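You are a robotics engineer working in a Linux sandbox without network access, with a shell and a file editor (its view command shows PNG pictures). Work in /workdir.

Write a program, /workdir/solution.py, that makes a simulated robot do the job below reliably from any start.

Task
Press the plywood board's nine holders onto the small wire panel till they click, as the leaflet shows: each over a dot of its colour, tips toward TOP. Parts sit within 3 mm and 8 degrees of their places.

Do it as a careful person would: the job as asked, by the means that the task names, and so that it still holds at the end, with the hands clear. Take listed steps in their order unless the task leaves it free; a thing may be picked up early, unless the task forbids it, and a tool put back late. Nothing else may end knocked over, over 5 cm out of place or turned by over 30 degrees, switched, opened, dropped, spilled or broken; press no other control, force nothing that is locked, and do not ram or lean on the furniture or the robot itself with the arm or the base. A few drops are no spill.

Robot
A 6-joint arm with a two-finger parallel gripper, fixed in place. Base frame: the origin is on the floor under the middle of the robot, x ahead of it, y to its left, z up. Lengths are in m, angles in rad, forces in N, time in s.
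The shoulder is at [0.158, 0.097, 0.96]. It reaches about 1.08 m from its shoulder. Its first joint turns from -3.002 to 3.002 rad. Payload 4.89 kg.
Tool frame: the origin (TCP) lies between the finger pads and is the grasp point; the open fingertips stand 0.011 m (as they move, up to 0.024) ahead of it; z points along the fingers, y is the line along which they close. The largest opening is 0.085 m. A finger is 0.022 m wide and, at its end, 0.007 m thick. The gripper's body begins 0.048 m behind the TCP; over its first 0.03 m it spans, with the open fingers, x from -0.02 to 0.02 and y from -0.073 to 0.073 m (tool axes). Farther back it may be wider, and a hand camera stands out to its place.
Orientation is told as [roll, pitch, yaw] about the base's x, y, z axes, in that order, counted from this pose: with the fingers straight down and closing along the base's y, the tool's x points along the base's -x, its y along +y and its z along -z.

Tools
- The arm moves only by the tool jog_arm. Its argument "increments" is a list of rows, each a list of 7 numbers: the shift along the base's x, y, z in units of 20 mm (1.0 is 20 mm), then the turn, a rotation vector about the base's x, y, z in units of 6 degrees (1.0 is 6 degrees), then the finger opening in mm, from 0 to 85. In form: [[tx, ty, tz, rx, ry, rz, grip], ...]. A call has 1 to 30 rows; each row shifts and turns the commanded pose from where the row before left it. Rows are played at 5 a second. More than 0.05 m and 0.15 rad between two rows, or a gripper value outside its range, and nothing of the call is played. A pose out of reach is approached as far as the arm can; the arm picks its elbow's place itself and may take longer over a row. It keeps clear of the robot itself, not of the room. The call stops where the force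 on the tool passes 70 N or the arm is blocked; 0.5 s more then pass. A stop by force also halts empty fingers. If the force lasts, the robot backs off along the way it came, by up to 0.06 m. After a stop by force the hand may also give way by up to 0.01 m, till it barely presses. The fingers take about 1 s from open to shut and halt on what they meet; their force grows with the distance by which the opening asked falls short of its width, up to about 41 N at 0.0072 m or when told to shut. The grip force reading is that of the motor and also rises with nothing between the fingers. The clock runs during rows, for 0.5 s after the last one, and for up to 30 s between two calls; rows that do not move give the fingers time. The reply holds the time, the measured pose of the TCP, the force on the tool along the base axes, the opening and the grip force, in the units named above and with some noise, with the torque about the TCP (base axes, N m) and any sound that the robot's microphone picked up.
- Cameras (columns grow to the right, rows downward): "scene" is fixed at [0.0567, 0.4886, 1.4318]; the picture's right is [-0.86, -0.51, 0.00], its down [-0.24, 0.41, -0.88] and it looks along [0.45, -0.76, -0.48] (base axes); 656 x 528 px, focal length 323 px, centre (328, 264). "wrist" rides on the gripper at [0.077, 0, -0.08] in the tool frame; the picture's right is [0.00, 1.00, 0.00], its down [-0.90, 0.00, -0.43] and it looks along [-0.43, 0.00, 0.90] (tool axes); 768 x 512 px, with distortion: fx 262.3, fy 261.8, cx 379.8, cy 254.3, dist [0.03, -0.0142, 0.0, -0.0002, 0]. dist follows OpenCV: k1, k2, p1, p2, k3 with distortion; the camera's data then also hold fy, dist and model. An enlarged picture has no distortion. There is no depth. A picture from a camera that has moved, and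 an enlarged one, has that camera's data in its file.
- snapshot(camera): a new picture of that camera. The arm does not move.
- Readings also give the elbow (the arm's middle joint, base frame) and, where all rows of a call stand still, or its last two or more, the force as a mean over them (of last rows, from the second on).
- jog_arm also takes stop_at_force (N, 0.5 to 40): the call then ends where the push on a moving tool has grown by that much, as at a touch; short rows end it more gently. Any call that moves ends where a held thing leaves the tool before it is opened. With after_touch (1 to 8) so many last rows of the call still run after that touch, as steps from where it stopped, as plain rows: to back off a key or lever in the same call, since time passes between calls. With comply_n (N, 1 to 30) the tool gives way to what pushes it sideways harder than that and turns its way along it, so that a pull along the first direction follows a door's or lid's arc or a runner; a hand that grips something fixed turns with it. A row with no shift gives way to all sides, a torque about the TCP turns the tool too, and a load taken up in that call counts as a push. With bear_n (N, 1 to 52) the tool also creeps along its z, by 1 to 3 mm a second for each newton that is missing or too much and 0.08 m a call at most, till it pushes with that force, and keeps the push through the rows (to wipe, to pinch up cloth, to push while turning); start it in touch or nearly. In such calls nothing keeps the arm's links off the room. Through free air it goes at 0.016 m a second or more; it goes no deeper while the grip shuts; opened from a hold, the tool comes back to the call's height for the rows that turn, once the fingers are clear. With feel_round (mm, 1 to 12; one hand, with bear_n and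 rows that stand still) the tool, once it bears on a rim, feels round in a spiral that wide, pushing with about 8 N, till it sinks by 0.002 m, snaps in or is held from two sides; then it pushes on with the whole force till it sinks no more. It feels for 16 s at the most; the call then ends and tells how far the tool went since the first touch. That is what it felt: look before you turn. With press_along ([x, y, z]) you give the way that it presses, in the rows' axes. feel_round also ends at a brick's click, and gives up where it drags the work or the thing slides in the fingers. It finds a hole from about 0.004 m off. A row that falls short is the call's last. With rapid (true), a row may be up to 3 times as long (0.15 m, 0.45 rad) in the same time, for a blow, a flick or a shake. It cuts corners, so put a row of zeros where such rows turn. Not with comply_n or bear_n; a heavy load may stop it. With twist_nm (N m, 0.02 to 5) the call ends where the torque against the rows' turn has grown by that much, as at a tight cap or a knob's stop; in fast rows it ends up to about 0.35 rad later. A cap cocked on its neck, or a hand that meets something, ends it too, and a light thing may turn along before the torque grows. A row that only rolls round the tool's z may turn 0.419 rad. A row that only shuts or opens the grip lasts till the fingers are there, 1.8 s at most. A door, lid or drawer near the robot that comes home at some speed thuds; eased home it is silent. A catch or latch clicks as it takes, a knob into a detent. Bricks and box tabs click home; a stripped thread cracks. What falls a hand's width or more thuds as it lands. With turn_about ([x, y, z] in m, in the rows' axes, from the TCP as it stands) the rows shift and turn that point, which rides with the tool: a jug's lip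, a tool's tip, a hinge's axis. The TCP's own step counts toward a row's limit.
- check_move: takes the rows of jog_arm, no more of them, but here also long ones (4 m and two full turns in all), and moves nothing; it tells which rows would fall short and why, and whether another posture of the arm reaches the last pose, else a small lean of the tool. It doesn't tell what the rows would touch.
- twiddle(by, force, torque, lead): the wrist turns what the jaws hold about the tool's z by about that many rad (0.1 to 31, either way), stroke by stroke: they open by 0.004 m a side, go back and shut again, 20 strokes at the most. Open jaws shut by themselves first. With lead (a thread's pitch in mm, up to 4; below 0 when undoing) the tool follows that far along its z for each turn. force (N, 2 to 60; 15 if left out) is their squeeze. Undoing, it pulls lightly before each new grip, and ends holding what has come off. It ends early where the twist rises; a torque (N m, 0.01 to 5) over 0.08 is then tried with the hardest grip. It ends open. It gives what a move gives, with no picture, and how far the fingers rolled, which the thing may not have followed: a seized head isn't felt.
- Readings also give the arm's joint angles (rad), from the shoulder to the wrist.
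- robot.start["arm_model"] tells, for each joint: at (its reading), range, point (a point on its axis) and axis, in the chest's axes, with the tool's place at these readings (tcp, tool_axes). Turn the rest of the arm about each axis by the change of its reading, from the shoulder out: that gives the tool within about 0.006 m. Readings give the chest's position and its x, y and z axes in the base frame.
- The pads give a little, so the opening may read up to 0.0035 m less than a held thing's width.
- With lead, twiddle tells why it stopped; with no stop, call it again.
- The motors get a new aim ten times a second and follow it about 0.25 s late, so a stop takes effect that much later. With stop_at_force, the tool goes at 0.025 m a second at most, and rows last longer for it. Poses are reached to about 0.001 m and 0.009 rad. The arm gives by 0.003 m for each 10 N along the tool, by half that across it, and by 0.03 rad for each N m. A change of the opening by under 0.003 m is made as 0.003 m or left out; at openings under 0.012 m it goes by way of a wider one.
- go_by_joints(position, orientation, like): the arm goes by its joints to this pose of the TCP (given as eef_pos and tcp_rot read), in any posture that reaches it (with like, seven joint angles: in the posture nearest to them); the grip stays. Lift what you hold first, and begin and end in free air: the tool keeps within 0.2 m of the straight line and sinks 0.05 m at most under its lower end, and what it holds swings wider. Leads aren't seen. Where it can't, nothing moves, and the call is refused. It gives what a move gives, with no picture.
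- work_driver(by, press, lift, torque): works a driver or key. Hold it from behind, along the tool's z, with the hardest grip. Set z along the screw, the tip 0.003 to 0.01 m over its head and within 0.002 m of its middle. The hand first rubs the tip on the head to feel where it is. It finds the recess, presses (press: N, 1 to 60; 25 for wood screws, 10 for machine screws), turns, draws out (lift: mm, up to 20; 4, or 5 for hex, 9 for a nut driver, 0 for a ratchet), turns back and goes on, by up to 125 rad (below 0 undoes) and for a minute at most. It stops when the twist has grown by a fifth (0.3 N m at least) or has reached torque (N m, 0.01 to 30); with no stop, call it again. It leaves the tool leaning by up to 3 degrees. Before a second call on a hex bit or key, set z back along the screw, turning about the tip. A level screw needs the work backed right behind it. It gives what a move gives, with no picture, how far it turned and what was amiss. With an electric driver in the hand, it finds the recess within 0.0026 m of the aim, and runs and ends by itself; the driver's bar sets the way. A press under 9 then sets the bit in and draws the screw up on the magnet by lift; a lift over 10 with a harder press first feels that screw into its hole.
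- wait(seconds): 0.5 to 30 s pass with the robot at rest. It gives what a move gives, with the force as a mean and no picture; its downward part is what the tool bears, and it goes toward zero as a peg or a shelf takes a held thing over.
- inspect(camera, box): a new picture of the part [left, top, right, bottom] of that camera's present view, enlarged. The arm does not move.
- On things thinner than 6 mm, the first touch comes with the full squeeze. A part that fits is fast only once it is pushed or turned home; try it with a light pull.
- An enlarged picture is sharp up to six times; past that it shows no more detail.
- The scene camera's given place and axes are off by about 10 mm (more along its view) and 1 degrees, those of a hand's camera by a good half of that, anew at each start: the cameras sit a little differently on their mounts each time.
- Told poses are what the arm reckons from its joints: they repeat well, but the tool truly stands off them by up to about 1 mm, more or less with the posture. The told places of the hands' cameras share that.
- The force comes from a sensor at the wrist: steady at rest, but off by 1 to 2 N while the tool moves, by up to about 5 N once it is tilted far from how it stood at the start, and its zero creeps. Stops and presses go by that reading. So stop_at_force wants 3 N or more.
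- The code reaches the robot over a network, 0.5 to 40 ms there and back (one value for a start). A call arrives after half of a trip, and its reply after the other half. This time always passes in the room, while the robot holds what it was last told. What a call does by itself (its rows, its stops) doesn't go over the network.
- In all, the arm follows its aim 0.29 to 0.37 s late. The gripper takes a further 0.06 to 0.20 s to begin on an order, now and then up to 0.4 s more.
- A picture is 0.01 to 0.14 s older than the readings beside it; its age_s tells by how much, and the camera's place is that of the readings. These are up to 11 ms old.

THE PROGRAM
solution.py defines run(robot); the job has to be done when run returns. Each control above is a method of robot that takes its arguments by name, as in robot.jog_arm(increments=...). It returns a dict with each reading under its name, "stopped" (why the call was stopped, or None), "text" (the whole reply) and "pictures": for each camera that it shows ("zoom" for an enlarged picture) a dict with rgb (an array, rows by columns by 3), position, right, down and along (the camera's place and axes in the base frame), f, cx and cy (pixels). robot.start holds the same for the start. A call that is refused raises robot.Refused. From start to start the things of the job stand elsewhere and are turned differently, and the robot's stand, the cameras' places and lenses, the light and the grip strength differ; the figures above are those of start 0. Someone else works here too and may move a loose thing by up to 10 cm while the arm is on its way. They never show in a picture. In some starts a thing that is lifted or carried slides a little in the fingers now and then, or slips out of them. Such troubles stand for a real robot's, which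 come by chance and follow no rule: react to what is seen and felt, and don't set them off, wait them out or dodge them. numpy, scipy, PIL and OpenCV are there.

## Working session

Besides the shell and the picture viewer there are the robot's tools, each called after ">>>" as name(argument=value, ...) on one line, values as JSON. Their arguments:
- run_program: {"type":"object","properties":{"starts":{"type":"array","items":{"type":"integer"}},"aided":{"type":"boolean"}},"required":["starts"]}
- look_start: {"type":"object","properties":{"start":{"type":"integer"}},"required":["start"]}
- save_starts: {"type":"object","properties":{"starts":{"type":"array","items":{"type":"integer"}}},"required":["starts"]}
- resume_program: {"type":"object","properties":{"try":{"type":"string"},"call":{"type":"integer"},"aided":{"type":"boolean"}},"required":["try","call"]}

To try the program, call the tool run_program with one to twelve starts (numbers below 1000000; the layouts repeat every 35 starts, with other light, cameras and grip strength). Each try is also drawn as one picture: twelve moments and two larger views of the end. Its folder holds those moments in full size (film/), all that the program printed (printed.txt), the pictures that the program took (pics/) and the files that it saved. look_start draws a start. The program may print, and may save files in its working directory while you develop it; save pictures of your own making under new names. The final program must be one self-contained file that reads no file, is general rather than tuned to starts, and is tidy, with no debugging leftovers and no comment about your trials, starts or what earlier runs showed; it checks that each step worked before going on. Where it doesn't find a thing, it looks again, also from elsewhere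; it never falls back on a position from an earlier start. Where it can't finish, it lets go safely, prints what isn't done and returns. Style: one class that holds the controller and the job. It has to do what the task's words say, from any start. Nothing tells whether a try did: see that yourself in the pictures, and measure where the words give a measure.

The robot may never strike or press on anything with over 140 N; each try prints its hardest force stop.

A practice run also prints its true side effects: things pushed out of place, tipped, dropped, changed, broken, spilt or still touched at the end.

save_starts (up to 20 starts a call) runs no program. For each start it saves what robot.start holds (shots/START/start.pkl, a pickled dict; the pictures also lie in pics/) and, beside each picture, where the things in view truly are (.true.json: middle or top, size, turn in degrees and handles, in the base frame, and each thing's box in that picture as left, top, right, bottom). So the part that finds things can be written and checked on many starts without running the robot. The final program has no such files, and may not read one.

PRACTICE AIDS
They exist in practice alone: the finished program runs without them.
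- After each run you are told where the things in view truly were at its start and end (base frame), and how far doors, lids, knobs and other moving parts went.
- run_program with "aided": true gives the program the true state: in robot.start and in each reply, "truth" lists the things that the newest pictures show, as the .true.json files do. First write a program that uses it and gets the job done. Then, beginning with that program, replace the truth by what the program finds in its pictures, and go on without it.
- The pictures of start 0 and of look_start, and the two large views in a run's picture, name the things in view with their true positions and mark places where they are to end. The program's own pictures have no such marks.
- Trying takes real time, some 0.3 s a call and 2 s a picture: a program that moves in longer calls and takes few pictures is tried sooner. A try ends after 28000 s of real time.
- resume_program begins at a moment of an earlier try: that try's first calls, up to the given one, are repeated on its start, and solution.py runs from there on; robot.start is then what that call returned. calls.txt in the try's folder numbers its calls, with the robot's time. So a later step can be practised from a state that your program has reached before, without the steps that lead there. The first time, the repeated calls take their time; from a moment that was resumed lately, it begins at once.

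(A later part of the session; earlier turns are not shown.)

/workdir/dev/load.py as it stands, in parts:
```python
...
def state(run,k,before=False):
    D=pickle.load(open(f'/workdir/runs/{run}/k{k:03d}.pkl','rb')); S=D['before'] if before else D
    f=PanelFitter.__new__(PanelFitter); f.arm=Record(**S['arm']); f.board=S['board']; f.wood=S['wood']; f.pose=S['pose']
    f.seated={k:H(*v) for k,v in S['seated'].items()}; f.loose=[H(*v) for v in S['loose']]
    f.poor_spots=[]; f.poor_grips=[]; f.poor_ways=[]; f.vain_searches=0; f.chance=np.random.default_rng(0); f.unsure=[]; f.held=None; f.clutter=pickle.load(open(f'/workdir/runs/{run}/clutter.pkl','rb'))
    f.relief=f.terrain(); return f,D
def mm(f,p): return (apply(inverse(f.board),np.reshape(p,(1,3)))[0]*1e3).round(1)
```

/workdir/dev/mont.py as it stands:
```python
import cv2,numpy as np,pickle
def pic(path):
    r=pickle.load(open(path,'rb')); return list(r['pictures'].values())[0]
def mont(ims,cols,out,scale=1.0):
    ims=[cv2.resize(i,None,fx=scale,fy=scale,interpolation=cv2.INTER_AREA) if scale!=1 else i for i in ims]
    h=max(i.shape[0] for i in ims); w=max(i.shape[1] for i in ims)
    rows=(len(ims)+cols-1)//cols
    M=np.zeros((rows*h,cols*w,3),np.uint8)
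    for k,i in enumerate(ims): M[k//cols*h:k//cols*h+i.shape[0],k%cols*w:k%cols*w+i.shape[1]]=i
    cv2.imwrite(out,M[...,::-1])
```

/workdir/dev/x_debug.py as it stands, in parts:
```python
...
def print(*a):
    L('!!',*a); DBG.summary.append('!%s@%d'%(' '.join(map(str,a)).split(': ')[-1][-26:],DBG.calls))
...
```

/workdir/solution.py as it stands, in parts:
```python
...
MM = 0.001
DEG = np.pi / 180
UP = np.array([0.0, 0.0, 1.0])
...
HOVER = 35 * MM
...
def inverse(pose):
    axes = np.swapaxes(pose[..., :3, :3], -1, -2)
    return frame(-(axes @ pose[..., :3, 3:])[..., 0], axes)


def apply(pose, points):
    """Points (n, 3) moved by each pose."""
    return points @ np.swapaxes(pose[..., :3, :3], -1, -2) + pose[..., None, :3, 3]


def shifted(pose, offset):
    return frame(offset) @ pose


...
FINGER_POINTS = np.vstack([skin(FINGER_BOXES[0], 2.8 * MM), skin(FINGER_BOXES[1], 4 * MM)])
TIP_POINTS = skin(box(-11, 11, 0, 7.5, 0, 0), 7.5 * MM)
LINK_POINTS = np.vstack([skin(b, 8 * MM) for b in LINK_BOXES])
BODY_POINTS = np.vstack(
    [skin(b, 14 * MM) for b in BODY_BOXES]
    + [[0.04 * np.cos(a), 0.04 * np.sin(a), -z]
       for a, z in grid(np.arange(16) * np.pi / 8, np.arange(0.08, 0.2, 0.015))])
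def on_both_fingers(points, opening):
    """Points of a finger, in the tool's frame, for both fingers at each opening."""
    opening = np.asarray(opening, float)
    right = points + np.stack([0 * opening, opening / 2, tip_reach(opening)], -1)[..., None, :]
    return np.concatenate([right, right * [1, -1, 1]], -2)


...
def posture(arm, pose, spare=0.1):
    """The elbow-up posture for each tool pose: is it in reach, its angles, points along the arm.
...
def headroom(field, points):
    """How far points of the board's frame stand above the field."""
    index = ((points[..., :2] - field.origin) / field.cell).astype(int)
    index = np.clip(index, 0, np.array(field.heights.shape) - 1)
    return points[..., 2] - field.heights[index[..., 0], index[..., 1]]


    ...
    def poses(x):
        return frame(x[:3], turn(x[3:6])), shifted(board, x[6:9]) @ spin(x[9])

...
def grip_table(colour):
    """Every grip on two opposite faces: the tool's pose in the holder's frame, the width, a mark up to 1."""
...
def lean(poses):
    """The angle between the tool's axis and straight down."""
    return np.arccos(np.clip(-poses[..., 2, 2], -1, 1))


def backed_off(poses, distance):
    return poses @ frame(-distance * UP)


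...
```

```bash
cd /workdir; cat dev/src/80_actions.py; cat dev/src/60_grips.py
```

```text
    # ------------------------------------------------------------ handling a holder

    def view_of(self, shape, pose):
        """A picture that a holder at this pose fills."""
        centre = middle_of(shape, pose)
        distance = np.linalg.norm((self.pose @ self.mount)[:3, 3] - centre)
        return self.sorted_view(centre, float(np.clip(distance / (shape.height + 25 * MM) * 1.7, 2, 4.5)))

    def withdraw(self, distance):
        self.slide(-distance * self.pose[:3, 2], step=6 * MM)

    def reach_depth(self, holder, tool):
        """How far the tool must back off from this pose to be clear of the holder."""
        behind = apply(inverse(tool) @ holder.pose, holder.shape.corners)[:, 2].min()
        return max(HOVER, tip_reach(0.0) - behind + 15 * MM)

    def pick_up(self, move):
        """Take a loose holder with the planned grip and lift it."""
        holder, name = move.holder, NAMES[move.holder.colour]
        back = self.reach_depth(holder, holder.pose @ move.grip)
        self.poor_grips.append(holder.pose @ move.grip)
        self.set_fingers(move.opening)
        self.travel(backed_off(holder.pose @ move.grip, back))
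        seen = sight(self.view_of(holder.shape, holder.pose), self.board, holder, holder.pose, self.neighbours(holder))
        shift = middle_of(holder.shape, seen.pose) - middle_of(holder.shape, holder.pose)
        if seen.support < 0.5:
            raise Setback(f"the {name} is no longer where it was")
        holder.pose = shifted(holder.pose, shift)
        goal = holder.pose @ move.grip
        self.settle(backed_off(goal, back))
        if self.feel_to(goal[:3, 3]) > 2.5 * MM:
            self.withdraw(back)
            raise Setback(f"the fingers met something on their way to the {name}")
        self.set_fingers(0)
        if not -4.5 * MM < self.gap - move.width < 2 * MM:
            self.set_fingers(move.opening)
            self.withdraw(back)
            raise Setback(f"the grip on the {name} failed")
        holder.in_hand, holder.width = inverse(self.pose) @ holder.pose, self.gap
        holder.in_hand = frame(holder.in_hand[:3, 3] * [1, 0, 1] + inverse(move.grip)[:3, 3] * [0, 1, 0],
                               move.grip[:3, :3].T)
        self.held, self.loose = holder, [other for other in self.loose if other is not holder]
        self.relief = self.terrain()
        self.free_from_wires()
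        self.slide((goal[2, 3] + HOVER - self.pose[2, 3]) * UP, step=6 * MM)
        exposure = SAFE_FRONT - apply(inverse(self.board), holder.pose[None, :3, 3])[0, 1]
        if exposure > 40 * MM:  # away from the desk's edge before anything else
            self.play(self.route(shifted(self.pose, exposure * self.board[:3, 1])) or [])

    def wires_below(self):
        """How far the hand camera shows the wires under the held holder from their place, and how clearly."""
        holder = self.held
        holder.pose = self.pose @ holder.in_hand
        centre = apply(inverse(self.board), middle_of(holder.shape, holder.pose)[None])[0]
        below = np.clip(centre, [-0.13, -0.055, 0.0], [0.13, 0.055, 0.0])
        view = self.sorted_view(self.on_board(*below), 2.5)
        wires, support = sight_wires(view, self.board, [holder, *self.neighbours()], below)
        return apply(wires, below[None])[0] - self.on_board(*below), support

    def free_from_wires(self):
        """Work the held holder out from between the wires; put it back if the loose panel comes along."""
        start, way = self.pose, self.way_out()
        if not way:
            return
        offset, support = self.wires_below()
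        if not self.play(way, stop_at_force=8.0):
            new_offset, new_support = self.wires_below()
            if new_support > 0.7 * support and np.linalg.norm(new_offset - offset) < 2.5 * MM:
                return
        reached = np.argmin([abs(pose - self.pose).sum() for pose in way])
        self.play([*way[reached::-1], start])
        self.loose.append(self.let_go())
        raise Setback("the holder is caught on the wires")

    def hover_over(self, place):
        """Carry the held holder to just above a place and see how it sits in the fingers; return the view."""
        holder, name = self.held, NAMES[self.held.colour]
        for _ in range(3):
            self.travel(shifted(place @ inverse(holder.in_hand), HOVER * UP))
            expected = self.pose @ holder.in_hand
            view = self.view_of(holder.shape, expected)
            seen = sight_in_hand(view, self.board, holder)
            if seen.support < 0.5:
                raise Setback(f"the {name} can't be made out between the fingers")
            holder.pose, holder.in_hand = seen.pose, inverse(self.pose) @ seen.pose
            if apart(holder.shape, seen.pose, expected) < 2.5 * MM:
                return view
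            goal = place @ inverse(holder.in_hand)
            if not self.entry(goal[None], holder.width, holder.width + FINGER_ROOM, self.relief)[0]:
                break
        raise Setback(f"the {name} has slid too far in the fingers")

    def lower_to(self, goal, force):
        """Come straight down on a pose from above; return how far above it something was touched."""
        self.settle(shifted(goal, HOVER * UP))
        self.zero = self.force_at_rest()
        return self.feel_to(goal[:3, 3] - 4 * MM * UP, force) - 4 * MM

    def rise_over(self, goal):
        self.slide(goal[:3, 3] + HOVER * UP - self.pose[:3, 3], step=6 * MM)

    def let_go(self):
        """Open the fingers around the held holder and draw them back."""
        holder, self.held = self.held, None
        holder.pose = self.pose @ holder.in_hand
        self.set_fingers(holder.width + FINGER_ROOM)
        self.withdraw(self.reach_depth(holder, self.pose))
        return holder

    def put_down(self, place):
        """Set the held holder on the plywood."""
        self.hover_over(place)
        goal = place @ inverse(self.held.in_hand)
        if self.lower_to(goal, 3.0) > 5 * MM:
            self.rise_over(goal)
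            self.hover_over(place)
            goal = place @ inverse(self.held.in_hand)
            if self.lower_to(goal, 3.0) > 5 * MM:
                self.rise_over(goal)
                self.poor_spots.append(apply(inverse(self.board), place[None, :3, 3])[0])
                self.unsure.append(place[:3, 3])
                raise Setback("something lies where the holder was to be put down")
        self.loose.append(self.let_go())
        self.relief = self.terrain()

    def drag(self, move):
        """Slide a holder to a roomier place with the shut fingertips on top of it."""
        self.poor_grips.append(move.tool)
        self.poor_ways.append((move.holder.pose, unit(move.way)))
        self.set_fingers(0)
        self.travel(shifted(move.tool, HOVER * UP))
        if self.feel_to(move.tool[:3, 3] - 4 * MM * UP, 3.0) < 8 * MM and self.reply["stopped"]:
            self.slide(-MM * UP)
            self.slide(move.way, step=3 * MM, stop_at_force=8.0)
        self.slide(HOVER * UP, step=6 * MM)
        self.unsure.append(middle_of(move.holder.shape, move.holder.pose) + move.way / 2)

    def push(self, move):
        """Tip a holder out of a cell of the panel with the side of the shut fingertips."""
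        self.poor_ways.append((move.holder.pose, unit(move.way)))
        self.set_fingers(0)
        self.travel(shifted(move.tool, HOVER * UP))
        if self.feel_to(move.tool[:3, 3], 3.0) < 3 * MM:
            self.slide(move.way, step=2 * MM, stop_at_force=6.0)
            self.slide(-1.5 * MM * unit(move.way))
        self.slide(HOVER * UP, step=6 * MM)
        self.unsure.append(middle_of(move.holder.shape, move.holder.pose) + move.way / 2)

    # ------------------------------------------------------------ pressing a holder home

    def force_at_rest(self):
        self.play([self.pose] * 3)
        return np.array(self.reply["wrist_force"])

    def load_to(self, force, till_click=False):
        """Lower or raise the aim in small steps till the hand pushes straight down with a force."""
        for _ in range(30):
            felt = np.array(self.reply["wrist_force"]) - self.zero
            if abs(felt[2] - force) < 1.5 or (till_click and self.clicked):
                return
            aim = np.r_[0.15 * felt[:2], np.clip(0.35 * (felt[2] - force), -2.0, 5.0)] * MM
            self.play([shifted(self.pose, aim)] * 3)

    def push_till_click(self):
        """Push down ever harder till it clicks, then ease off.

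        The panel lies loose in its brackets, so the hand must never pull on a seated holder.
        """
        self.load_to(PRESS_LIMIT, till_click=True)
        self.load_to(2.0)

    def registered(self, view, place, holders):
        """A place on the panel, corrected by where a view shows the wires around it."""
        crossing = apply(inverse(self.board), place[None, :3, 3])[0] * [1, 1, 0]
        wires, support = sight_wires(view, self.board, holders, crossing)
        return wires @ inverse(self.board) @ place if support > 0.55 else place

    def straddle(self, place):
        """Lower the held holder till its legs straddle both wires of its crossing."""
        highest = -np.inf
        for x, y in ((0, 0), (-1.3, 0), (1.3, 0), (0, 1.2), (0, -1.2), (-2.6, 0), (2.6, 0)):
            seat = self.registered(self.hover_over(place), place, [self.held, *self.neighbours()])
            goal = seat @ inverse(self.held.in_hand) @ frame([x * MM, y * MM, 0.0])
            if self.lower_to(goal, 8.0) < 5 * MM or self.clicked or self.pose[2, 3] < highest - 5.5 * MM:
                return
            highest = max(highest, self.pose[2, 3])
            self.rise_over(goal)
        raise Setback(f"the legs of the {NAMES[self.held.colour]} don't go over the wires")

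    def press_on_top(self, holder):
        """Press a holder that stands on its crossing with the shut fingertips; return whether it is down."""
        tilt, roll = grid([0, 10 * DEG, 20 * DEG], [0, np.pi]).T
        goals = self.pointing_at(holder.pose[:3, 3] + holder.shape.height * UP, tilt, roll)
        goal = goals[self.entry(goals, 0.0, 0.0, self.terrain(holder)).argmax()]
        self.set_fingers(0)
        self.travel(shifted(goal, HOVER * UP))
        down = -3 * MM < self.lower_to(goal, 4.0) < 6 * MM
        if down:
            self.clicked = False
            self.push_till_click()
        self.rise_over(goal)
        return down

    def sits_at(self, holder, place):
        """Whether the hand camera shows the holder at this place on the panel."""
        view, others = self.view_of(holder.shape, place), self.neighbours(holder)
        place = self.registered(view, place, [holder, *others])
        seen = sight(view, self.board, holder, place, others)
        return seen.support > 0.5 and apart(holder.shape, seen.pose, place) < 3 * MM

    def check_seat(self, step):
        """See that a fitted holder is on its crossing; if a closer look finds it off there, it counts as loose."""
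        holder = self.seated[step]
        if self.sits_at(holder, holder.pose):
            return
        del self.seated[step]
        self.look_closely(middle_of(holder.shape, holder.pose))
        axis = np.outer([0, holder.shape.height], UP)
        elsewhere = [other for other in self.loose if abs(apply(other.pose - holder.pose, axis)).max() > 4 * MM]
        if len(elsewhere) == len(self.loose) and self.missing(holder.colour) <= 0:
            raise Setback(f"the {NAMES[holder.colour]} is off its crossing")
        self.loose, self.seated[step] = elsewhere, holder
        self.relief = self.terrain()

    def count_as_seated(self, holder, place, step):
        holder.pose, self.seated[step] = place, holder
        self.loose = [other for other in self.loose if other is not holder]
        self.relief = self.terrain()
        self.check_seat(step)

    def press_home(self, place, step):
        """Press the held holder onto its crossing till it clicks, and let go."""
        self.clicked = False
        self.straddle(place)
        self.push_till_click()
        holder = self.let_go()
        if not self.clicked:
            self.unsure.append(middle_of(holder.shape, place))
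            raise Setback(f"the {NAMES[holder.colour]} didn't click")
        self.count_as_seated(holder, place, step)

    def press_in_place(self, step):
        """If a loose holder already stands on a step's crossing, press it home from above."""
        for holder, place in product(self.loose, self.seat_poses(step)):
            if holder.colour == LEAFLET[step][0] and apart(holder.shape, holder.pose, place) < 4 * MM:
                self.looked = []
                if self.press_on_top(holder):
                    self.count_as_seated(holder, place, step)
                return


# ---------------------------------------------------------------- ways to hold a holder

def thickness_map(shape, axis):
    """Cells of the holder's outline seen along an axis, and where its material begins and ends there."""
    points = np.vstack([shape.surface, skin(box(-7.75, 7.75, -7.75, 7.75, 0.25, 10), 0.5 * MM),
                        skin(box(-8.75, 8.75, -8.75, 8.75, 2.25, 10), 0.5 * MM)])
    keys, index = np.unique(np.floor(points / MM) * (np.arange(3) != axis), axis=0, return_inverse=True)
    low, high = np.full(len(keys), np.inf), np.full(len(keys), -np.inf)
    np.minimum.at(low, index.ravel(), points[:, axis] - 0.25 * MM)
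    np.maximum.at(high, index.ravel(), points[:, axis] + 0.25 * MM)
    return (keys + 0.5) * MM * (np.arange(3) != axis), low, high


@cache
def grip_table(colour):
    """Every grip on two opposite faces: the tool's pose in the holder's frame, the width, a mark up to 1."""
    shape, poses, widths, marks = holder_shape(colour), [], [], []
    for axis, closing in enumerate(np.eye(3)):
        cells, low, high = thickness_map(shape, axis)
        for angle in np.arange(0, 360, 5) * DEG:
            z = turn(closing * angle) @ np.roll(closing, 1)
            x = np.cross(closing, z)
            tips = grid(np.arange(-30, 31) * 2.5 * MM, (cells @ z).min() + np.r_[2:22, 22:60:1.5] * MM)
            tips = tips[(tips[:, 0] > (cells @ x).min() - 8 * MM) & (tips[:, 0] < (cells @ x).max() + 8 * MM)
                        & (tips[:, 1] < (cells @ z).max() + 2 * MM)]
            aside, ahead = cells @ x - tips[:, :1], cells @ z - tips[:, 1:]
            swept = (abs(aside) < PAD_HALF_WIDTH + 1.2 * MM) & (ahead < 1.2 * MM)
            swept |= (abs(aside) < 21 * MM) & (ahead < -34 * MM)
            begin, end = np.where(swept, low, 1).min(1, keepdims=True), np.where(swept, high, -1).max(1, keepdims=True)
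            touch = ((abs(aside) < PAD_HALF_WIDTH - 0.5 * MM) & (ahead < -0.7 * MM) & (ahead > -30 * MM)
                     & (low < begin + 0.3 * MM) & (high > end - 0.3 * MM)).astype(float)
            area = np.maximum(touch.sum(1), 1)
            flat = np.stack([cells @ x, cells @ z], -1)
            mean = touch @ flat / area[:, None]
            moments = (touch @ (flat[:, :, None] * flat[:, None]).reshape(-1, 4) / area[:, None]).reshape(-1, 2, 2)
            narrow = np.sqrt(abs(np.linalg.eigvalsh(moments - mean[:, :, None] * mean[:, None])[:, 0]))
            mark = np.sqrt(np.minimum(area / 150, 1)) * np.minimum(narrow / (2.4 * MM), 1)
            mark *= 1 - abs(mean[:, 0] - tips[:, 0]) / (25 * MM)
            width, good = (end - begin)[:, 0], mark > 0.06
            place = (tips[good, :1] * x + (tips[good, 1] - tip_reach(width[good]))[:, None] * z
                     + (begin + end)[good] / 2 * closing)
            for sign in (1, -1):
                poses.append(np.float32(frame(place, np.stack([sign * x, sign * closing, z], -1))))
                widths.append(width[good]), marks.append(mark[good])
    return Record(poses=np.concatenate(poses), widths=np.concatenate(widths), marks=np.concatenate(marks))


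def hand_height(poses, opening):
    """How far the hand stays above the plane z = 0 at each pose, less the room that its parts want."""
    upward = poses[:, 2, :3] * [1, 0, 1] - abs(poses[:, 2, :3]) * [0, 1, 0]
    fingers = upward[:, 1] * opening / 2 + upward[:, 2] * tip_reach(opening)
    heights = [(upward @ np.vstack([corners(b) for b in boxes]).T).min(1) + offset - room * MM
               for boxes, offset, room in ((FINGER_BOXES, fingers, 2), (LINK_BOXES, fingers, 5), (BODY_BOXES, 0, 11))]
    return poses[:, 2, 3] + np.min(heights, axis=0)


def lean(poses):
    """The angle between the tool's axis and straight down."""
    return np.arccos(np.clip(-poses[..., 2, 2], -1, 1))


def backed_off(poses, distance):
    return poses @ frame(-distance * UP)


def free_spots(terrain):
    """Places on the plywood beside the panel, in the board's frame, and how much room each has."""
    room = ndimage.distance_transform_edt(terrain.bare.heights < 5 * MM) * terrain.bare.cell
    spots = grid(np.r_[-0.27:-0.175:0.01, 0.18:0.275:0.01], np.r_[-0.066:0.075:0.01], [0.0])
    index = ((spots[:, :2] - terrain.bare.origin) / terrain.bare.cell).astype(int)
    return spots, room[index[:, 0], index[:, 1]]
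```

```bash
cd /workdir; cat dev/src/70_control.py
```

```text
# ---------------------------------------------------------------- the controller and the job

class Setback(Exception):
    """A step did not go as planned."""


class PanelFitter:
    """Moves the arm, keeps track of the things on the desk, and fits the holders."""

    def __init__(self, robot):
        self.robot = robot
        self.arm = arm_measures(robot.start)
        self.clicked = False
        self.pops = []
        self.zero = np.zeros(3)
        self.note(robot.start)
        self.opening = WIDE_OPEN
        self.lens = robot.start["pictures"]["wrist"]
        self.mount = inverse(self.pose) @ self.camera_pose(self.lens)
        self.mount_error = np.eye(4)
        self.board = None
        self.relief = None
        self.clutter = np.zeros((0, 3))
        self.wood = None
        self.loose = []
        self.seated = {}
        self.held = None
        self.unsure = []
        self.looked = []
        self.swings = cycle(np.array([0, 25, -25, 12, -35, 35, -12]) * DEG)
        self.chance = np.random.default_rng(0)
        self.poor_spots = []
        self.poor_grips = []
        self.poor_ways = []
        self.vain_searches = 0

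    # ------------------------------------------------------------ moving

    def note(self, reply):
        """Keep the readings of a reply."""
        self.reply = reply
        self.pose = frame(reply["eef_pos"], Rotation.from_euler("xyz", reply["tcp_rot"]).as_matrix() @ HAND_DOWN)
        self.gap = reply["finger_gap"]
        heard = reply.get("heard", "")
        self.clicked |= "snap" in heard or "click" in heard
        if "pop" in heard:
            self.pops.append(self.pose[:3, 3])

    def increments(self, poses):
        """The rows that take the tool through these poses."""
        rows = []
        for before, after in zip([self.pose, *poses], poses):
            shift, twist = difference(before, after)
            rows.append([*map(float, shift / (20 * MM)), *map(float, twist / (6 * DEG)), self.opening / MM])
        return rows

    def meets_itself(self, poses):
        """Whether the arm would meet the robot's own body on its way through these poses."""
        some = poses[::-(len(poses) // 30 + 1)][::-1]
        return "robot's body" in self.robot.check_move(increments=self.increments(some))["text"]

    def play(self, poses, opening=None, **options):
        """Send the tool through these poses, one row each; return why it stopped, if it did."""
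        self.opening = self.opening if opening is None else float(np.clip(opening, 0, WIDE_OPEN))
        rows = self.increments(poses)
        for first in range(0, len(rows), 30):
            self.note(self.robot.jog_arm(increments=rows[first:first + 30], **options))
            if self.held and (self.gap < 2.5 * MM or "left the tool" in (self.reply["stopped"] or "")):
                self.lose_holder()
            if self.reply["stopped"]:
                return self.reply["stopped"]
        return None

    def lose_holder(self):
        """Note where the held holder fell, and rise from there."""
        holder, self.held = self.held, None
        below = middle_of(holder.shape, self.pose @ holder.in_hand)
        self.unsure.append(np.r_[below[:2], self.board[2, 3] + 10 * MM])
        self.slide(HOVER * UP)
        if self.gap > 2.5 * MM:  # the fingers have caught it again
            self.held, holder.width = holder, self.gap
        raise Setback(f"the {NAMES[holder.colour]} slipped out of the fingers")

    def slide(self, offset, step=10 * MM, opening=None, **options):
        """Shift the tool along a straight line."""
        count = max(1, int(np.ceil(np.linalg.norm(offset) / step)))
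        return self.play(shifted(self.pose, np.outer(np.arange(1, count + 1) / count, offset)), opening, **options)

    def settle(self, goal):
        """Take out what is left of the error after a move in free air."""
        for _ in range(2):
            shift, twist = difference(self.pose, goal)
            if np.linalg.norm(shift) > 0.15 * MM or np.linalg.norm(twist) > 0.15 * DEG:
                self.play([*glide(self.arm, self.pose, goal, 5 * MM, 0.05), goal, goal])

    def feel_to(self, position, force=4.0):
        """Go straight toward a position until something is touched; return how far short the tool ended."""
        self.slide(position - self.pose[:3, 3], step=3 * MM, stop_at_force=force)
        return np.linalg.norm(position - self.pose[:3, 3])

    def set_fingers(self, opening):
        self.play([self.pose] * 3, opening)

    def clearance(self, poses, opening, terrain=None, spare=0.1):
        """For each pose: 0 if it is out of reach or hits something, else 1 to 3 by the fingers' room."""
        terrain = terrain or self.relief
        reachable, _, arm_points = posture(self.arm, poses, spare)
        grade = np.where(reachable, 3, 0)
        if terrain is None:
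            return grade
        to_board = inverse(self.board)
        local, opening = to_board @ poses, np.broadcast_to(opening, len(poses))
        checks = [(terrain.arm, lambda k: apply(to_board, arm_points[k])),
                  (terrain.links, lambda k: apply(local[k], on_both_fingers(LINK_POINTS, opening[k]))),
                  (terrain.body, lambda k: apply(local[k], BODY_POINTS))]
        for field, points in checks:
            left = np.flatnonzero(grade)
            grade[left[headroom(field, points(left)).min(1) < 0]] = 0
        left = np.flatnonzero(grade)
        fingers = apply(local[left], on_both_fingers(FINGER_POINTS, opening[left]))
        grade[left] = sum(headroom(field, fingers).min(1) > 0 for field in terrain.fingers)
        return grade

    def route(self, goal):
        """Rows of a free way to the goal, going higher or nearer the robot if need be; or None."""
        step, turn_step = (25 * MM, 0.11) if self.held else (42 * MM, 0.135)
        inward = -unit((self.pose[:3, 3] + goal[:3, 3] - 2 * self.arm.shoulder) * [1, 1, 0])
        level = max(self.pose[2, 3], goal[2, 3])
        ways = [[goal]]
        detours = [(0, 0), (0, 15), (0, 30), (0, 45), (0, 70), (60, 50), (60, 120), (150, 100), (200, 250)]
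        for back, rise in np.array(detours) * MM:
            ways.append([shifted(end, inward * back + UP * (level + rise - end[2, 3]))
                         for end in (self.pose, goal)] + [goal])
        for stops in ways:
            legs = list(zip([self.pose, *stops], stops))
            dense = np.concatenate([glide(self.arm, a, b, 8 * MM, 0.06) for a, b in legs])
            away = np.minimum(*(np.linalg.norm(dense[:, :3, 3] - end[:3, 3], axis=1) for end in (self.pose, goal)))
            lowered = shifted(dense, -UP * np.minimum(away / 2, 12 * MM)[:, None])
            free = self.clearance(lowered, max(self.opening, self.gap), spare=-0.03) > 0
            if self.held and self.relief:
                carried = apply(inverse(self.board) @ lowered @ self.held.in_hand, self.held.shape.corners)
                free &= headroom(self.relief.links, carried).min(1) > 0
            free |= (abs(dense - self.pose)[:, :2].max((1, 2)) < 3 * MM) & (dense[:, 2, 3] > self.pose[2, 3] - MM)
            if free.all() and posture(self.arm, dense, 0.0)[0].all():
                rows = [row for a, b in legs for row in (*glide(self.arm, a, b, step, turn_step), b)]
                if not self.meets_itself(rows):
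                    return rows[:-1]
        return None

    def travel(self, *goals):
        """Go to the first of some poses in free air to which there is a free way."""
        rows = next(filter(None, map(self.route, goals)), None)
        if rows is None:
            raise Setback("no free way")
        stopped = self.play(rows)
        shift, twist = difference(self.pose, rows[-1])
        if stopped or np.linalg.norm(shift) > 4 * MM or np.linalg.norm(twist) > 2 * DEG:
            raise Setback(f"the arm fell short: {stopped}")

    # ------------------------------------------------------------ looking

    @staticmethod
    def camera_pose(picture):
        axes = np.array([picture["right"], picture["down"], picture["along"]]).T
        return frame(picture["position"], Rotation.from_matrix(axes).as_matrix())

    def picture(self, target=None, zoom=1.0):
        """A view from the hand camera, enlarged around the target."""
        size = np.array(self.lens["rgb"].shape[1::-1])
        middle = size / 2
        if target is not None:
            camera = Record(pose=self.pose @ self.mount @ self.mount_error, focal=self.lens["f"],
                            centre=np.array([self.lens["cx"], self.lens["cy"]]))
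            middle = np.clip(project(camera, target)[0], size / zoom / 2, size - size / zoom / 2)
        area = [int(round(v)) for v in (*(middle - size / zoom / 2), *(middle + size / zoom / 2))]
        shot = self.robot.inspect(camera="wrist", box=area)["pictures"]["zoom"]
        told = self.camera_pose(shot)
        return Record(rgb=np.asarray(shot["rgb"])[..., :3], told=told, pose=told @ self.mount_error,
                      focal=shot["f"], centre=np.array([shot["cx"], shot["cy"]]) - 0.5,
                      tool=self.pose, gap=self.gap)

    def go_to_view(self, target, offset, raised=10 * DEG, rolls=np.arange(-180, 180, 15) * DEG):
        """Bring the camera to target + offset, or as near to that as it can go.

        The target appears `raised` above the picture's middle, where no finger hides it.
        """
        inward = -unit((target - self.arm.shoulder) * [1, 1, 0])
        distance, poses, costs = np.linalg.norm(offset), [], []
        for back, more in grid(np.arange(0, 0.9, 0.1), [0.0, 0.15, 0.3]):
            away = unit(offset / distance + back * inward + more * UP)
            right = unit(np.cross(self.board[:3, 0] * -1.0, away))
            right = np.cross(away, right)
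            axes = np.stack([right, np.cross(-away, right), -away], -1)
            cameras = frame(target + away * distance * (1 + more), axes) @ spin(rolls)
            poses.append(cameras @ frame(axes=turn([-raised, 0, 0])) @ inverse(self.mount @ self.mount_error))
            costs.append(np.full(len(rolls), 8 * back + 10 * more))
        poses, costs = np.concatenate(poses), np.concatenate(costs)
        costs += 0.5 * np.linalg.norm(posture(self.arm, poses)[1] - posture(self.arm, self.pose)[1], axis=1)
        costs[self.clearance(shifted(poses, -15 * MM * UP), self.opening) * posture(self.arm, poses)[0] == 0] = np.inf
        self.travel(*poses[np.argsort(costs)[:min(16, np.isfinite(costs).sum())]])

    def on_board(self, x, y, z=0.0):
        return apply(self.board, np.array([[x, y, z]]))[0]

    def look_from(self, target, offset, zoom, **options):
        """A view of the target from an offset along the board's axes."""
        self.go_to_view(target, self.board[:3, :3] @ offset, **options)
        return self.picture(target, zoom)

    # ------------------------------------------------------------ getting to know the desk

    def find_board(self):
        """Raise the hand, swing it clear of the robot's mast, and pan it until its camera sees the panel."""
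        outward = self.pose[:3, 3] - self.arm.shoulder
        heading = np.clip(np.arctan2(outward[1], outward[0]), -60 * DEG, 60 * DEG)
        lookouts = [frame(self.arm.shoulder) @ spin(heading + pan * DEG)
                    @ frame([radius, 0.0, 0.35], turn([0, -10 * DEG, 0]) @ HAND_DOWN)
                    for radius in (0.5, 0.62) for pan in (0, -35, 35, -70, 70, -105, 105)]
        for stretch, rise in grid([0.0, 0.1, 0.2], np.linspace(max(0.0, 0.33 - outward[2]), 0, 3)):
            raised = shifted(self.pose, np.r_[stretch * outward[:2], rise])
            rows = [row for a, b in ((self.pose, raised), (raised, lookouts[0]))
                    for row in glide(self.arm, a, b, 40 * MM, 0.13)]
            if not self.meets_itself(rows):
                self.play(rows)
                break
        for lookout in lookouts:
            try:
                self.travel(lookout)
            except Setback:
                continue
            self.board = find_panel(self.picture())
            if self.board is not None:
                return
        raise Setback("the wire panel is nowhere to be seen")

    def calibrate_camera(self):
        """Look at the dots from several sides to learn the camera's true mount and the board's pose."""
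        sightings = []
        for offset, roll in (((0, -0.06, 0.24), 0), ((-0.14, -0.06, 0.21), -60), ((0, -0.16, 0.2), 0),
                             ((0.12, -0.08, 0.22), 60), ((0.1, -0.04, 0.23), 0), ((-0.1, -0.1, 0.22), 0)):
            try:
                view = self.look_from(self.on_board(0, 0), offset, 2, rolls=(roll + np.arange(-30, 31, 15)) * DEG)
            except Setback:
                continue
            board = find_panel(view)
            if board is not None:
                sightings.append((view, *dot_centres(view, board)))
        if sum(len(places) >= 5 for _, places, _ in sightings) < 3:
            raise Setback("the panel's dots can't be made out")
        self.mount_error, self.board, _ = calibrate(sightings, self.board)
        for view, _, _ in sightings:
            view.pose = view.told @ self.mount_error
        sightings = [(view, *dot_centres(view, self.board)) for view, _, _ in sightings]
        self.mount_error, self.board, _ = calibrate(sightings, self.board)
        self.wood = wood_tint([view for view, _, _ in sightings], self.board)

    def side_by_side(self, x):
        """Three views of the desk from high up, for depth."""
        views = [self.look_from(self.on_board(x, 0.12), [0, -0.3, 0.42], 1, rolls=np.array([0, -10, 10]) * DEG)]
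        for _ in range(2):
            self.slide(self.pose[:3, 1] * 35 * MM, step=35 * MM)
            views.append(self.picture())
        return views

    def learn_desk(self):
        """Find the board, calibrate the camera, and map what stands around the board."""
        self.find_board()
        triples = [self.side_by_side(x) for x in (0.28, -0.2)]
        self.relief = relief(np.vstack([BOARD_POINTS, *(tall_things(views, self.board) for views in triples)]))
        self.calibrate_camera()
        for view in sum(triples, []):
            view.pose = view.told @ self.mount_error
        self.clutter = np.vstack([tall_things(views, self.board) for views in triples])
        self.relief = self.terrain()
        views = self.survey()
        self.clutter = np.vstack([self.clutter, low_things(views, self.board, self.loose)])
        self.relief = self.terrain()

    # ------------------------------------------------------------ keeping track of the holders

    def neighbours(self, *without):
        """All known holders but these."""
        return [other for other in [*self.loose, *self.seated.values()] if all(other is not h for h in without)]

    def terrain(self, *without):
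        """The relief of the board, the things around it and the holders."""
        to_board = inverse(self.board)
        holders = [apply(to_board @ other.pose, other.shape.surface) for other in self.neighbours(*without)]
        return relief(np.vstack([BOARD_POINTS, self.clutter, *holders]))

    def sorted_view(self, target, zoom):
        view = self.picture(target, zoom)
        sort_pixels(view, self.board, self.wood)
        return view

    def views_from(self, stations, zoom, **options):
        """Views from those of the (target, offset) stations that the camera can get to."""
        views = []
        for target, offset in stations:
            try:
                self.go_to_view(target, self.board[:3, :3] @ offset, **options)
                views.append(self.sorted_view(target, zoom))
            except Setback:
                continue
        if len(views) < 2:
            raise Setback("too few places to look from")
        return views

    def missing(self, colour):
        return sum(step[0] == colour for step in LEAFLET) - sum(h.colour == colour for h in self.neighbours())

    def take_stock(self, found, sure=np.inf):
        """Add holders to the loose ones: as many as the leaflet has, and more only with sure support."""
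        for holder in sorted(found, key=lambda h: -h.score):
            if self.missing(holder.colour) > 0 or holder.support > sure:
                self.loose.append(holder)
        self.relief = self.terrain()

    def survey(self):
        """Look over the whole board for the loose holders; look closer at doubtful ones if some are missing.

        After each search in vain the next one is wider and made from other places.
        """
        wider = 1 + 0.08 * self.vain_searches
        stations = wider * np.array([(x, 0.09) for x in (-0.3, -0.1, 0.1, 0.28)]
                                    + [(x, -0.14) for x in (0.33, 0.1, -0.1, -0.33)])
        views = self.views_from([(self.on_board(0.85 * x, 0.02), [0.15 * x, y - 0.02, 0.26]) for x, y in stations],
                                1.5, raised=20 * DEG, rolls=np.r_[-10:11:10, 170:191:10] * DEG)
        found, doubtful = find_holders(views, self.board, wider * SEARCH_AREA, list(self.seated.values()))
        self.loose = []
        self.take_stock(found)
        places = [middle_of(h.shape, h.pose) for h in doubtful]
        outside = np.maximum(abs(apply(inverse(self.board), np.reshape(places, (-1, 3)))[:, :2]) - [0.32, 0.13], 0)
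        for k in np.argsort([10 * gap.max() - h.score for gap, h in zip(outside, doubtful)])[:12]:
            if self.missing(doubtful[k].colour) > 0 and outside[k].max() < 0.08 + 0.02 * self.vain_searches:
                self.look_closely(places[k])
        return views

    def look_closely(self, place):
        """Renew what is known of the loose holders around a place."""
        self.looked.append(place)
        offsets = np.array([(0.1, -0.07, 0.15), (-0.11, -0.04, 0.15), (0, 0.03, 0.19)]) @ turn(next(self.swings) * UP)
        views = self.views_from([(place, offset) for offset in offsets], 2.6, raised=14 * DEG)
        centre = apply(inverse(self.board), place[None])[0, :2]

        def near(holder):
            return np.linalg.norm(middle_of(holder.shape, holder.pose) - place) < 50 * MM

        self.loose = [holder for holder in self.loose if not near(holder)]
        found = find_holders(views, self.board, centre + [[-0.075], [0.075]], self.neighbours(), thorough=True)[0]
        for holder in list(self.loose):
            if any(distance_to(holder, middle_of(new.shape, new.pose)) < 6 * MM and new.colour == holder.colour
                   for new in found):
                self.loose = [other for other in self.loose if other is not holder]
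        self.take_stock(found, sure=0.7)
```

```bash
cd /workdir; cat dev/src/30_hand.py dev/src/20_shapes.py
```

```text
# ---------------------------------------------------------------- the hand and the arm

PAD_HALF_WIDTH = 11 * MM
WIDE_OPEN = 85 * MM
HAND_DOWN = np.diag([-1.0, 1.0, -1.0])
HEADINGS = (-2.0, 2.15)  # beyond these the arm meets the mast on the robot's pedestal


def tip_reach(opening):
    """How far the fingertips stand ahead of the TCP: they swing on links of 57.5 mm."""
    return np.sqrt((57.5 * MM) ** 2 - (opening / 2 - 5.5 * MM) ** 2) - 33 * MM


# A finger's boxes have y counted from its pad's face and z from its tip.
FINGER_BOXES = [box(-11, 11, 0, 7.5, -38, 0), box(-8, 8, 7, 14.5, -38, -10)]
LINK_BOXES = [box(-14, 14, 2, 34, -52, -36), box(-19.5, 19.5, 2, 14, -66, -38)]
BODY_BOXES = [box(-20, 20, -73, 73, -80, -48), box(-55, -30, -14, 14, -110, -62),
              box(58, 97, -18, 18, -108, -66), box(35, 60, -8, 8, -118, -90)]
FINGER_POINTS = np.vstack([skin(FINGER_BOXES[0], 2.8 * MM), skin(FINGER_BOXES[1], 4 * MM)])
TIP_POINTS = skin(box(-11, 11, 0, 7.5, 0, 0), 7.5 * MM)
LINK_POINTS = np.vstack([skin(b, 8 * MM) for b in LINK_BOXES])
BODY_POINTS = np.vstack(
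    [skin(b, 14 * MM) for b in BODY_BOXES]
    + [[0.04 * np.cos(a), 0.04 * np.sin(a), -z]
       for a, z in grid(np.arange(16) * np.pi / 8, np.arange(0.08, 0.2, 0.015))])


def on_both_fingers(points, opening):
    """Points of a finger, in the tool's frame, for both fingers at each opening."""
    opening = np.asarray(opening, float)
    right = points + np.stack([0 * opening, opening / 2, tip_reach(opening)], -1)[..., None, :]
    return np.concatenate([right, right * [1, -1, 1]], -2)


def arm_measures(start):
    """Link lengths and joint ranges of the six-joint arm, from the model that it tells."""
    model = start["arm_model"]
    point, across = np.array(model["point"]), np.array(model["axis"][1])

    def length(a, b):
        return np.linalg.norm(np.cross(point[b] - point[a], across))

    to_tcp = np.array(model["tcp"]) - point[5]
    return Record(shoulder=point[0] + start["chest position"], upper=length(1, 3), fore=length(3, 4),
                  side=dot(point[5] - point[0], across), wrist=abs(dot(to_tcp, model["axis"][5])),
                  hand=abs(dot(to_tcp, model["axis"][6])),
                  ranges=np.array([HEADINGS, *(model["range"][k] for k in (1, 3, 4, 5, 6))]))


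def posture(arm, pose, spare=0.1):
    """The elbow-up posture for each tool pose: is it in reach, its angles, points along the arm.

    The angles are the arm's heading, the wrist's pitch and sideways swing, and the hand's roll.
    A pose counts as in reach if the joints have some range to spare.
    """
    x, z = pose[..., :3, 0], pose[..., :3, 2]
    centre = pose[..., :3, 3] - arm.hand * z - arm.shoulder
    spread = np.maximum(np.hypot(centre[..., 0], centre[..., 1]), arm.side)
    heading = np.arctan2(centre[..., 1], centre[..., 0]) - np.arcsin(arm.side / spread)
    ahead = np.stack([np.cos(heading), np.sin(heading), 0 * heading], -1)
    left = np.cross(UP, ahead)
    link = unit(np.cross(z, left))
    wrist = centre - arm.wrist * link
    out, high = dot(wrist, ahead), wrist[..., 2]
    bend = (out ** 2 + high ** 2 - arm.upper ** 2 - arm.fore ** 2) / (2 * arm.upper * arm.fore)
    bend = np.arccos(np.clip(bend, -1, 1))
    lift = np.arctan2(out, high) - np.arctan2(arm.fore * np.sin(bend), arm.upper + arm.fore * np.cos(bend))
    pitch = np.arctan2(-link[..., 2], dot(link, ahead))
    swing = np.arccos(np.clip(dot(z, left), -1, 1))
    roll = np.arctan2(-dot(x, np.cross(z, link)), -dot(x, link))
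    joints = np.stack([heading, lift, bend, lift + bend - pitch, swing, roll], -1)
    reachable = (np.minimum(joints - arm.ranges[:, 0], arm.ranges[:, 1] - joints) > 0.03 + spare).all(-1)
    reachable &= (bend > 0.16 + spare) & (np.sin(swing) > 0.33 + spare) & (spread > 0.29 + spare / 5)
    elbow = arm.upper * (ahead * np.sin(lift)[..., None] + UP * np.cos(lift)[..., None])
    fore_end = wrist - arm.side * left
    points = [centre + 0.04 * z, centre - 0.02 * z, wrist + 0.04 * link, wrist - 0.02 * link,
              wrist - 0.06 * left, fore_end - 0.02 * left]
    points += [fore_end + share * (elbow - fore_end) for share in np.arange(1, 9) / 8]
    return reachable, np.stack([heading, pitch, swing, roll], -1), np.stack(points, -2) + arm.shoulder


def glide(arm, start, goal, step, turn_step):
    """Poses on the straight way from start to goal, the hand turning as its joints allow."""
    first, last = posture(arm, np.stack([start, goal]))[1]
    way = goal[:3, 3] - start[:3, 3]
    for count in range(max(1, int(np.ceil(np.linalg.norm(way) / step))), 500):
        share = np.linspace(0, 1, count + 1)[:, None]
        heading, pitch, swing, roll = (first + share * (last - first)).T[..., None]
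        ahead = np.concatenate([np.cos(heading), np.sin(heading), 0 * heading], -1)
        left = np.cross(UP, ahead)
        link = ahead * np.cos(pitch) - UP * np.sin(pitch)
        z = np.cross(left, link) * np.sin(swing) + left * np.cos(swing)
        x = -link * np.cos(roll) - np.cross(z, link) * np.sin(roll)
        axes = np.stack([x, np.cross(z, x), z], -1)
        if (1 + 2 * np.cos(turn_step) <= (axes[1:] * axes[:-1]).sum((1, 2))).all():
            break
    return frame(start[:3, 3] + share * way, axes)[1:]


# ---------------------------------------------------------------- what is in the way

def height_field(points, area, cell):
    """The highest point in each cell of an area of the board's frame; at least the desk."""
    size = np.round((area[1] - area[0]) / cell).astype(int)
    heights = np.full(size, -BOARD_THICKNESS, np.float32)
    index = np.floor((points[:, :2] - area[0]) / cell).astype(int)
    inside = ((index >= 0) & (index < size)).all(1)
    np.maximum.at(heights, tuple(index[inside].T), points[inside, 2].astype(np.float32))
    return Record(heights=heights, origin=area[0], cell=cell)


def padded(field, radius, squash=1.0):
    """The heights at which the middle of a ball, flattened by a factor, rests on the field."""
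    steps = np.arange(-int(radius / field.cell + 0.5), int(radius / field.cell + 0.5) + 1) * field.cell
    gap = np.maximum(np.hypot(*np.meshgrid(steps, steps)) - field.cell / 2, 0)
    ball = np.sqrt(np.maximum(radius ** 2 - gap ** 2, 0))
    heights = ndimage.grey_dilation(field.heights, footprint=gap < radius, structure=squash * ball)
    return Record(heights=heights, origin=field.origin, cell=field.cell)


def headroom(field, points):
    """How far points of the board's frame stand above the field."""
    index = ((points[..., :2] - field.origin) / field.cell).astype(int)
    index = np.clip(index, 0, np.array(field.heights.shape) - 1)
    return points[..., 2] - field.heights[index[..., 0], index[..., 1]]


def relief(points):
    """Padded height fields for the fingers (three margins), their links, the hand and the arm."""
    near = height_field(points, NEAR_AREA, MM)
    whole = np.array([[-1.0, -0.5], [1.0, 0.7]])
    return Record(bare=near, fingers=[padded(near, r * MM, 0.6) for r in (0.9, 1.8, 3.2)],
                  links=padded(height_field(points, whole, 2.5 * MM), 5 * MM),
                  body=padded(height_field(points, whole, 5 * MM), 11 * MM),
                  arm=padded(height_field(points, whole, 12 * MM), 60 * MM))


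BOARD_POINTS = np.vstack([grid(np.arange(a[0], b[0], 0.9 * MM), np.arange(a[1], b[1], 0.9 * MM), b[2:])
                          for a, b in WOOD + BRACKETS + BORDER + WIRES])
NEAR_AREA = np.array([[-0.5, -0.25], [0.5, 0.3]])
BARE_BOARD = height_field(BOARD_POINTS, NEAR_AREA, MM)


# ---------------------------------------------------------------- the holders' shapes

def holder_pieces(colour):
    """The convex pieces of a holder, each as its corner points."""
    leg = np.vstack([corners(box(1.85, 9, 1.85, 9, 2, 10)), corners(box(2.85, 8, 2.85, 8, 0, 0))[::2]])
    pieces = [leg * [a, b, 1] for a in (-1, 1) for b in (-1, 1)]
    boxes = [box(-9, 9, -9, 9, 10, 15)]
    if colour == "black":
        boxes += [box(9.5 * a, 12 * a, -9, 9, 15, 22) for a in (-1, 1)] + [box(-12, 12, -9, 9, 22, 25)]
    elif colour == "orange":
        boxes += [box(-14, 14, -6, 6, 15, 18)]
        for a in (-1, 1):
            boxes += [box(8 * a, 14 * a, -6, -1, 18, 45), box(8 * a, 14 * a, -1, 9, 41, 45)]
    elif colour == "blue":
        for k in range(16):
            radius, y, angle = grid([6.55, 9.7], [-7, 7], np.array([k - 0.5, k + 0.5]) * np.pi / 8).T
            pieces.append(np.stack([radius * np.cos(angle), y, 23.5 + radius * np.sin(angle)], -1) * MM)
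    else:
        top = 57 if colour == "green" else 33
        boxes += [box(-4.5, 4.5, -6, -1, 15, top), box(-4.5, 4.5, -1, 9, top - 4, top)]
    return pieces + [corners(b) for b in boxes]


def face_planes(piece):
    """The planes of a convex piece's faces, repeated to make ten."""
    planes = ConvexHull(piece).equations
    distinct = np.unique(np.round(planes * [1, 1, 1, 100], 4) + 0.0, axis=0, return_index=True)[1]
    return np.resize(planes[distinct], (10, 4))


def inside(planes, points):
    """Which points lie in any of the convex pieces with these planes."""
    return np.any([(points @ faces[:, :3].T + faces[:, 3] < 1e-6).all(-1) for faces in planes], axis=0)


def blocked(planes, points, eye):
    """Which points are hidden from the eye by the convex pieces with these planes."""
    normals, offsets = planes[..., :3].reshape(-1, 3).T, planes[..., 3].ravel()
    size = (len(points), *planes.shape[:2])
    rate = ((eye - points) @ normals).reshape(size)
    reach = -(points @ normals + offsets + 0.04 * MM).reshape(size) / np.where(rate == 0, 1e-12, rate)
    enter, leave = np.where(rate < 0, reach, 0).max(2), np.where(rate >= 0, reach, 1).min(2)
    return (enter < leave).any(1)


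def creases(pieces, planes):
    """Points along the edges at which the surface bends sharply, and the edges' directions."""
    points, directions = [], []
    for piece, faces in zip(pieces, planes):
        touching = abs(piece @ faces[:, :3].T + faces[:, 3]) < 1e-7
        for a, b in combinations(range(len(piece)), 2):
            if len(np.unique(faces[touching[a] & touching[b]], axis=0)) > 1:
                count = max(1, round(np.linalg.norm(piece[b] - piece[a]) / (1.3 * MM)))
                points += list(piece[a] + np.outer((np.arange(count) + 0.5) / count, piece[b] - piece[a]))
                directions += [unit(piece[b] - piece[a])] * count
    points, directions = np.array(points), np.array(directions)
    across = unit(np.cross(directions, [0.3, 0.5, 0.8]))
    solid = np.mean([inside(planes, points + 0.1 * MM * (np.cos(a) * across + np.sin(a) * np.cross(directions, across)))
                     for a in np.arange(36) * 10 * DEG], axis=0)
    sharp = (abs(solid - 0.5) > 0.1) & (solid < 0.9)
    return points[sharp], directions[sharp]


def spread_out(points, count):
    """Some of the points, as far from each other as can be."""
    chosen, distance = [], np.linalg.norm(points - points.mean(0), axis=1)
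    for _ in range(count):
        chosen.append(points[distance.argmax()])
        distance = np.minimum(distance, np.linalg.norm(points - chosen[-1], axis=1))
    return np.array(chosen)


def side_rests(hull, weight_centre):
    """The poses in which a holder lies on each of its four sides, with its top end toward x."""
    normals, offsets = hull.equations[:, :3], hull.equations[:, 3]
    rests = []
    for side in turn(np.outer(np.arange(4) * np.pi / 2, UP))[:, 0]:
        face = np.argmin(-(normals @ weight_centre + offsets) / np.maximum(normals @ side, 1e-9))
        across = unit(np.cross(UP, normals[face]))
        rests.append(frame(-offsets[face] * UP, [np.cross(normals[face], across), across, -normals[face]]))
    return rests


@cache
def holder_shape(colour):
    """All that is needed to see a holder and to keep clear of it."""
    pieces = holder_pieces(colour)
    planes = np.array([face_planes(piece) for piece in pieces])
    edges, directions = creases(pieces, planes)
    vertices = np.vstack(pieces)
    ticks = [np.arange(-15, 15, 0.5), np.arange(-10, 10, 0.5), np.arange(-1, 58, 0.5)]
    cells = (grid(*ticks) + 0.25) * MM
    solid = np.concatenate([inside(planes, part) for part in np.array_split(cells, 8)]).reshape([len(t) for t in ticks])
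    roomy = np.pad(solid, 10)
    depths, gaps = ndimage.distance_transform_edt(roomy), ndimage.distance_transform_edt(~roomy)
    distances = np.where(roomy, 0.5 - depths, gaps - 0.5)
    hull, weight_centre = ConvexHull(vertices), cells[solid.ravel()].mean(0)
    return Record(pieces=pieces, planes=planes, edges=edges, directions=directions,
                  probes=spread_out(edges, 48), corners=vertices[hull.vertices],
                  surface=cells[(solid & ~ndimage.binary_erosion(solid)).ravel()],
                  weight_centre=weight_centre, middle=UP * vertices[:, 2].max() / 2,
                  height=vertices[:, 2].max(), symmetric=colour in ("black", "blue"),
                  rests=[np.eye(4), *side_rests(hull, weight_centre)],
                  distances=np.float32(distances * 0.5 * MM), origin=cells[0] - 5.25 * MM)


def gap_to_rods(shape, poses, rods):
    """How far a holder stays from some of the panel's rods, at poses in the board's frame."""
    index = ((apply(inverse(poses), rods[:, :3]) - shape.origin) / (0.5 * MM)).astype(int)
    index = np.clip(index, 0, np.array(shape.distances.shape) - 1)
    return (shape.distances[index[..., 0], index[..., 1], index[..., 2]] - rods[:, 3]).min(-1, initial=3 * MM)
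```

```bash
cd /workdir
cat > dev/t_corner.py <<'E'
from load import *
def why(f,h,step):
    terrain=f.terrain(h)
    table=grip_table(h.colour); picks=h.pose@table.poses
    u=np.flatnonzero(lean(picks)<61*DEG); print('lean ok',len(u))
    tips=apply(inverse(f.board)@picks[u],on_both_fingers(TIP_POINTS,table.widths[u]+4*MM))
    u=u[headroom(terrain.fingers[0],tips).min(1)>0]; print('tips ok',len(u))
    for spare in (0.1,0.05,0.0,-0.05):
        print(' reach spare',spare,posture(f.arm,picks[u],spare)[0].sum())
    P=picks[u]; W=table.widths[u]; M=table.marks[u]
    local=inverse(f.board)@P
    res={}
    def chunks(fn):
        return np.concatenate([fn(k) for k in np.array_split(np.arange(len(P)),len(P)//300+1)])
    op=W+4.5*MM
    res['reach']=posture(f.arm,P)[0]&posture(f.arm,shifted(P,HOVER*UP))[0]&posture(f.arm,backed_off(P,HOVER))[0]
    res['arm']=headroom(terrain.arm,apply(inverse(f.board),posture(f.arm,P)[2])).min(1)>0
    res['links']=chunks(lambda k: headroom(terrain.links,apply(local[k],on_both_fingers(LINK_POINTS,op[k]))).min(1)>0)
    res['body']=chunks(lambda k: headroom(terrain.body,apply(local[k],BODY_POINTS)).min(1)>0)
    res['fingers']=chunks(lambda k: headroom(terrain.fingers[0],apply(local[k],on_both_fingers(FINGER_POINTS,op[k]))).min(1)>0)
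    for k,v in res.items():
        others=np.all([w for j,w in res.items() if j!=k],axis=0)
        print('  ',k,v.sum(),'all others ok:',others.sum(), 'best mark',M[others].max(initial=0), 'leans',np.degrees(np.percentile(lean(P[others]),[0,50,100])) if others.any() else '')
    ok=res['fingers']; ax=abs(table.poses[u][:,:3,1]).argmax(1)
    print('fingers ok by axis',[(ok&(ax==a)).sum() for a in range(3)])
    return P,W,M,res
if __name__=='__main__':
  for run,k,col,step in (('040_start30',10,'green',3),('040_start31',6,'orange',1)):
    f,D=state(run,k)
    for h in f.loose:
        if h.colour==col:
            print(run,col,mm(f,h.pose[:3,3]),(inverse(f.board)@h.pose)[:3,:3], 'shoulder',mm(f,f.arm.shoulder))
            why(f,h,step)
E
cd dev; export OMP_NUM_THREADS=1 PYTHONPATH=.:$PYTHONPATH; time python3 t_corner.py; ls ../runs/040_start30 | head -80
```

```text
040_start30 green [281.  144.9  -1.9] [[-0.04 -0.99  0.16]
 [ 0.21 -0.17 -0.96]
 [ 0.98 -0.    0.22]] shoulder [ -18.5 -790.9   91.4]
lean ok 31298
tips ok 11106
 reach spare 0.1 2678
 reach spare 0.05 2750
 reach spare 0.0 2792
 reach spare -0.05 2840
   reach 2552 all others ok: 159 best mark 0.8260493744515347 leans [12.56 16.03 27.84]
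   arm 7900 all others ok: 0 best mark 0.0 leans 
   links 5068 all others ok: 0 best mark 0.0 leans 
   body 910 all others ok: 760 best mark 0.9941789297068273 leans [17.44 32.44 57.44]
   fingers 9476 all others ok: 0 best mark 0.0 leans 
fingers ok by axis [np.int64(0), np.int64(7804), np.int64(1672)]
040_start31 orange [201.3 124.    2.5] [[ 0.3   0.18  0.94]
 [ 0.76  0.55 -0.35]
 [-0.58  0.82  0.03]] shoulder [ -70.5 -640.7   90.7]
lean ok 31324
tips ok 1322
 reach spare 0.1 16
 reach spare 0.05 27
 reach spare 0.0 32
 reach spare -0.05 32
   reach 16 all others ok: 5 best mark 0.08485281374238214 leans [49.73 49.73 54.73]
   arm 772 all others ok: 0 best mark 0.0 leans 
   links 42 all others ok: 0 best mark 0.0 leans 
   body 27 all others ok: 8 best mark 0.13084837139336605 leans [49.73 54.73 54.73]
   fingers 238 all others ok: 0 best mark 0.0 leans 
fingers ok by axis [np.int64(214), np.int64(0), np.int64(24)]
calls.txt
clutter.pkl
d000.jpg
d000.pkl
d001.jpg
d001.pkl
d002.jpg
d002.pkl
d003.jpg
d003.pkl
d004.jpg
d004.pkl
d005.jpg
d005.pkl
d006.jpg
d006.pkl
d007.jpg
d007.pkl
d008.jpg
d008.pkl
d009.jpg
d009.pkl
d010.jpg
d010.pkl
d011.jpg
d011.pkl
d012.jpg
d012.pkl
d013.jpg
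d013.pkl
d014.jpg
d014.pkl
d015.jpg
d015.pkl
d016.jpg
d016.pkl
d017.jpg
d017.pkl
d018.jpg
d018.pkl
d019.jpg
d019.pkl
d020.jpg
d020.pkl
film
film.png
k000.jpg
k000.pkl
k001.jpg
k001.pkl
k002.jpg
k002.pkl
k003.jpg
k003.pkl
k004.jpg
k004.pkl
k005.jpg
k005.pkl
k006.jpg
k006.pkl
k007.jpg
k007.pkl
k008.jpg
k008.pkl
k009.jpg
k009.pkl
k010.jpg
k010.pkl
k011.jpg
k011.pkl
k012.jpg
k012.pkl
k013.jpg
k013.pkl
k014.jpg
k014.pkl
k015.jpg
k015.pkl
k016.jpg
k016.pkl
real	0m6.173s
user	0m5.975s
sys	0m0.196s
```

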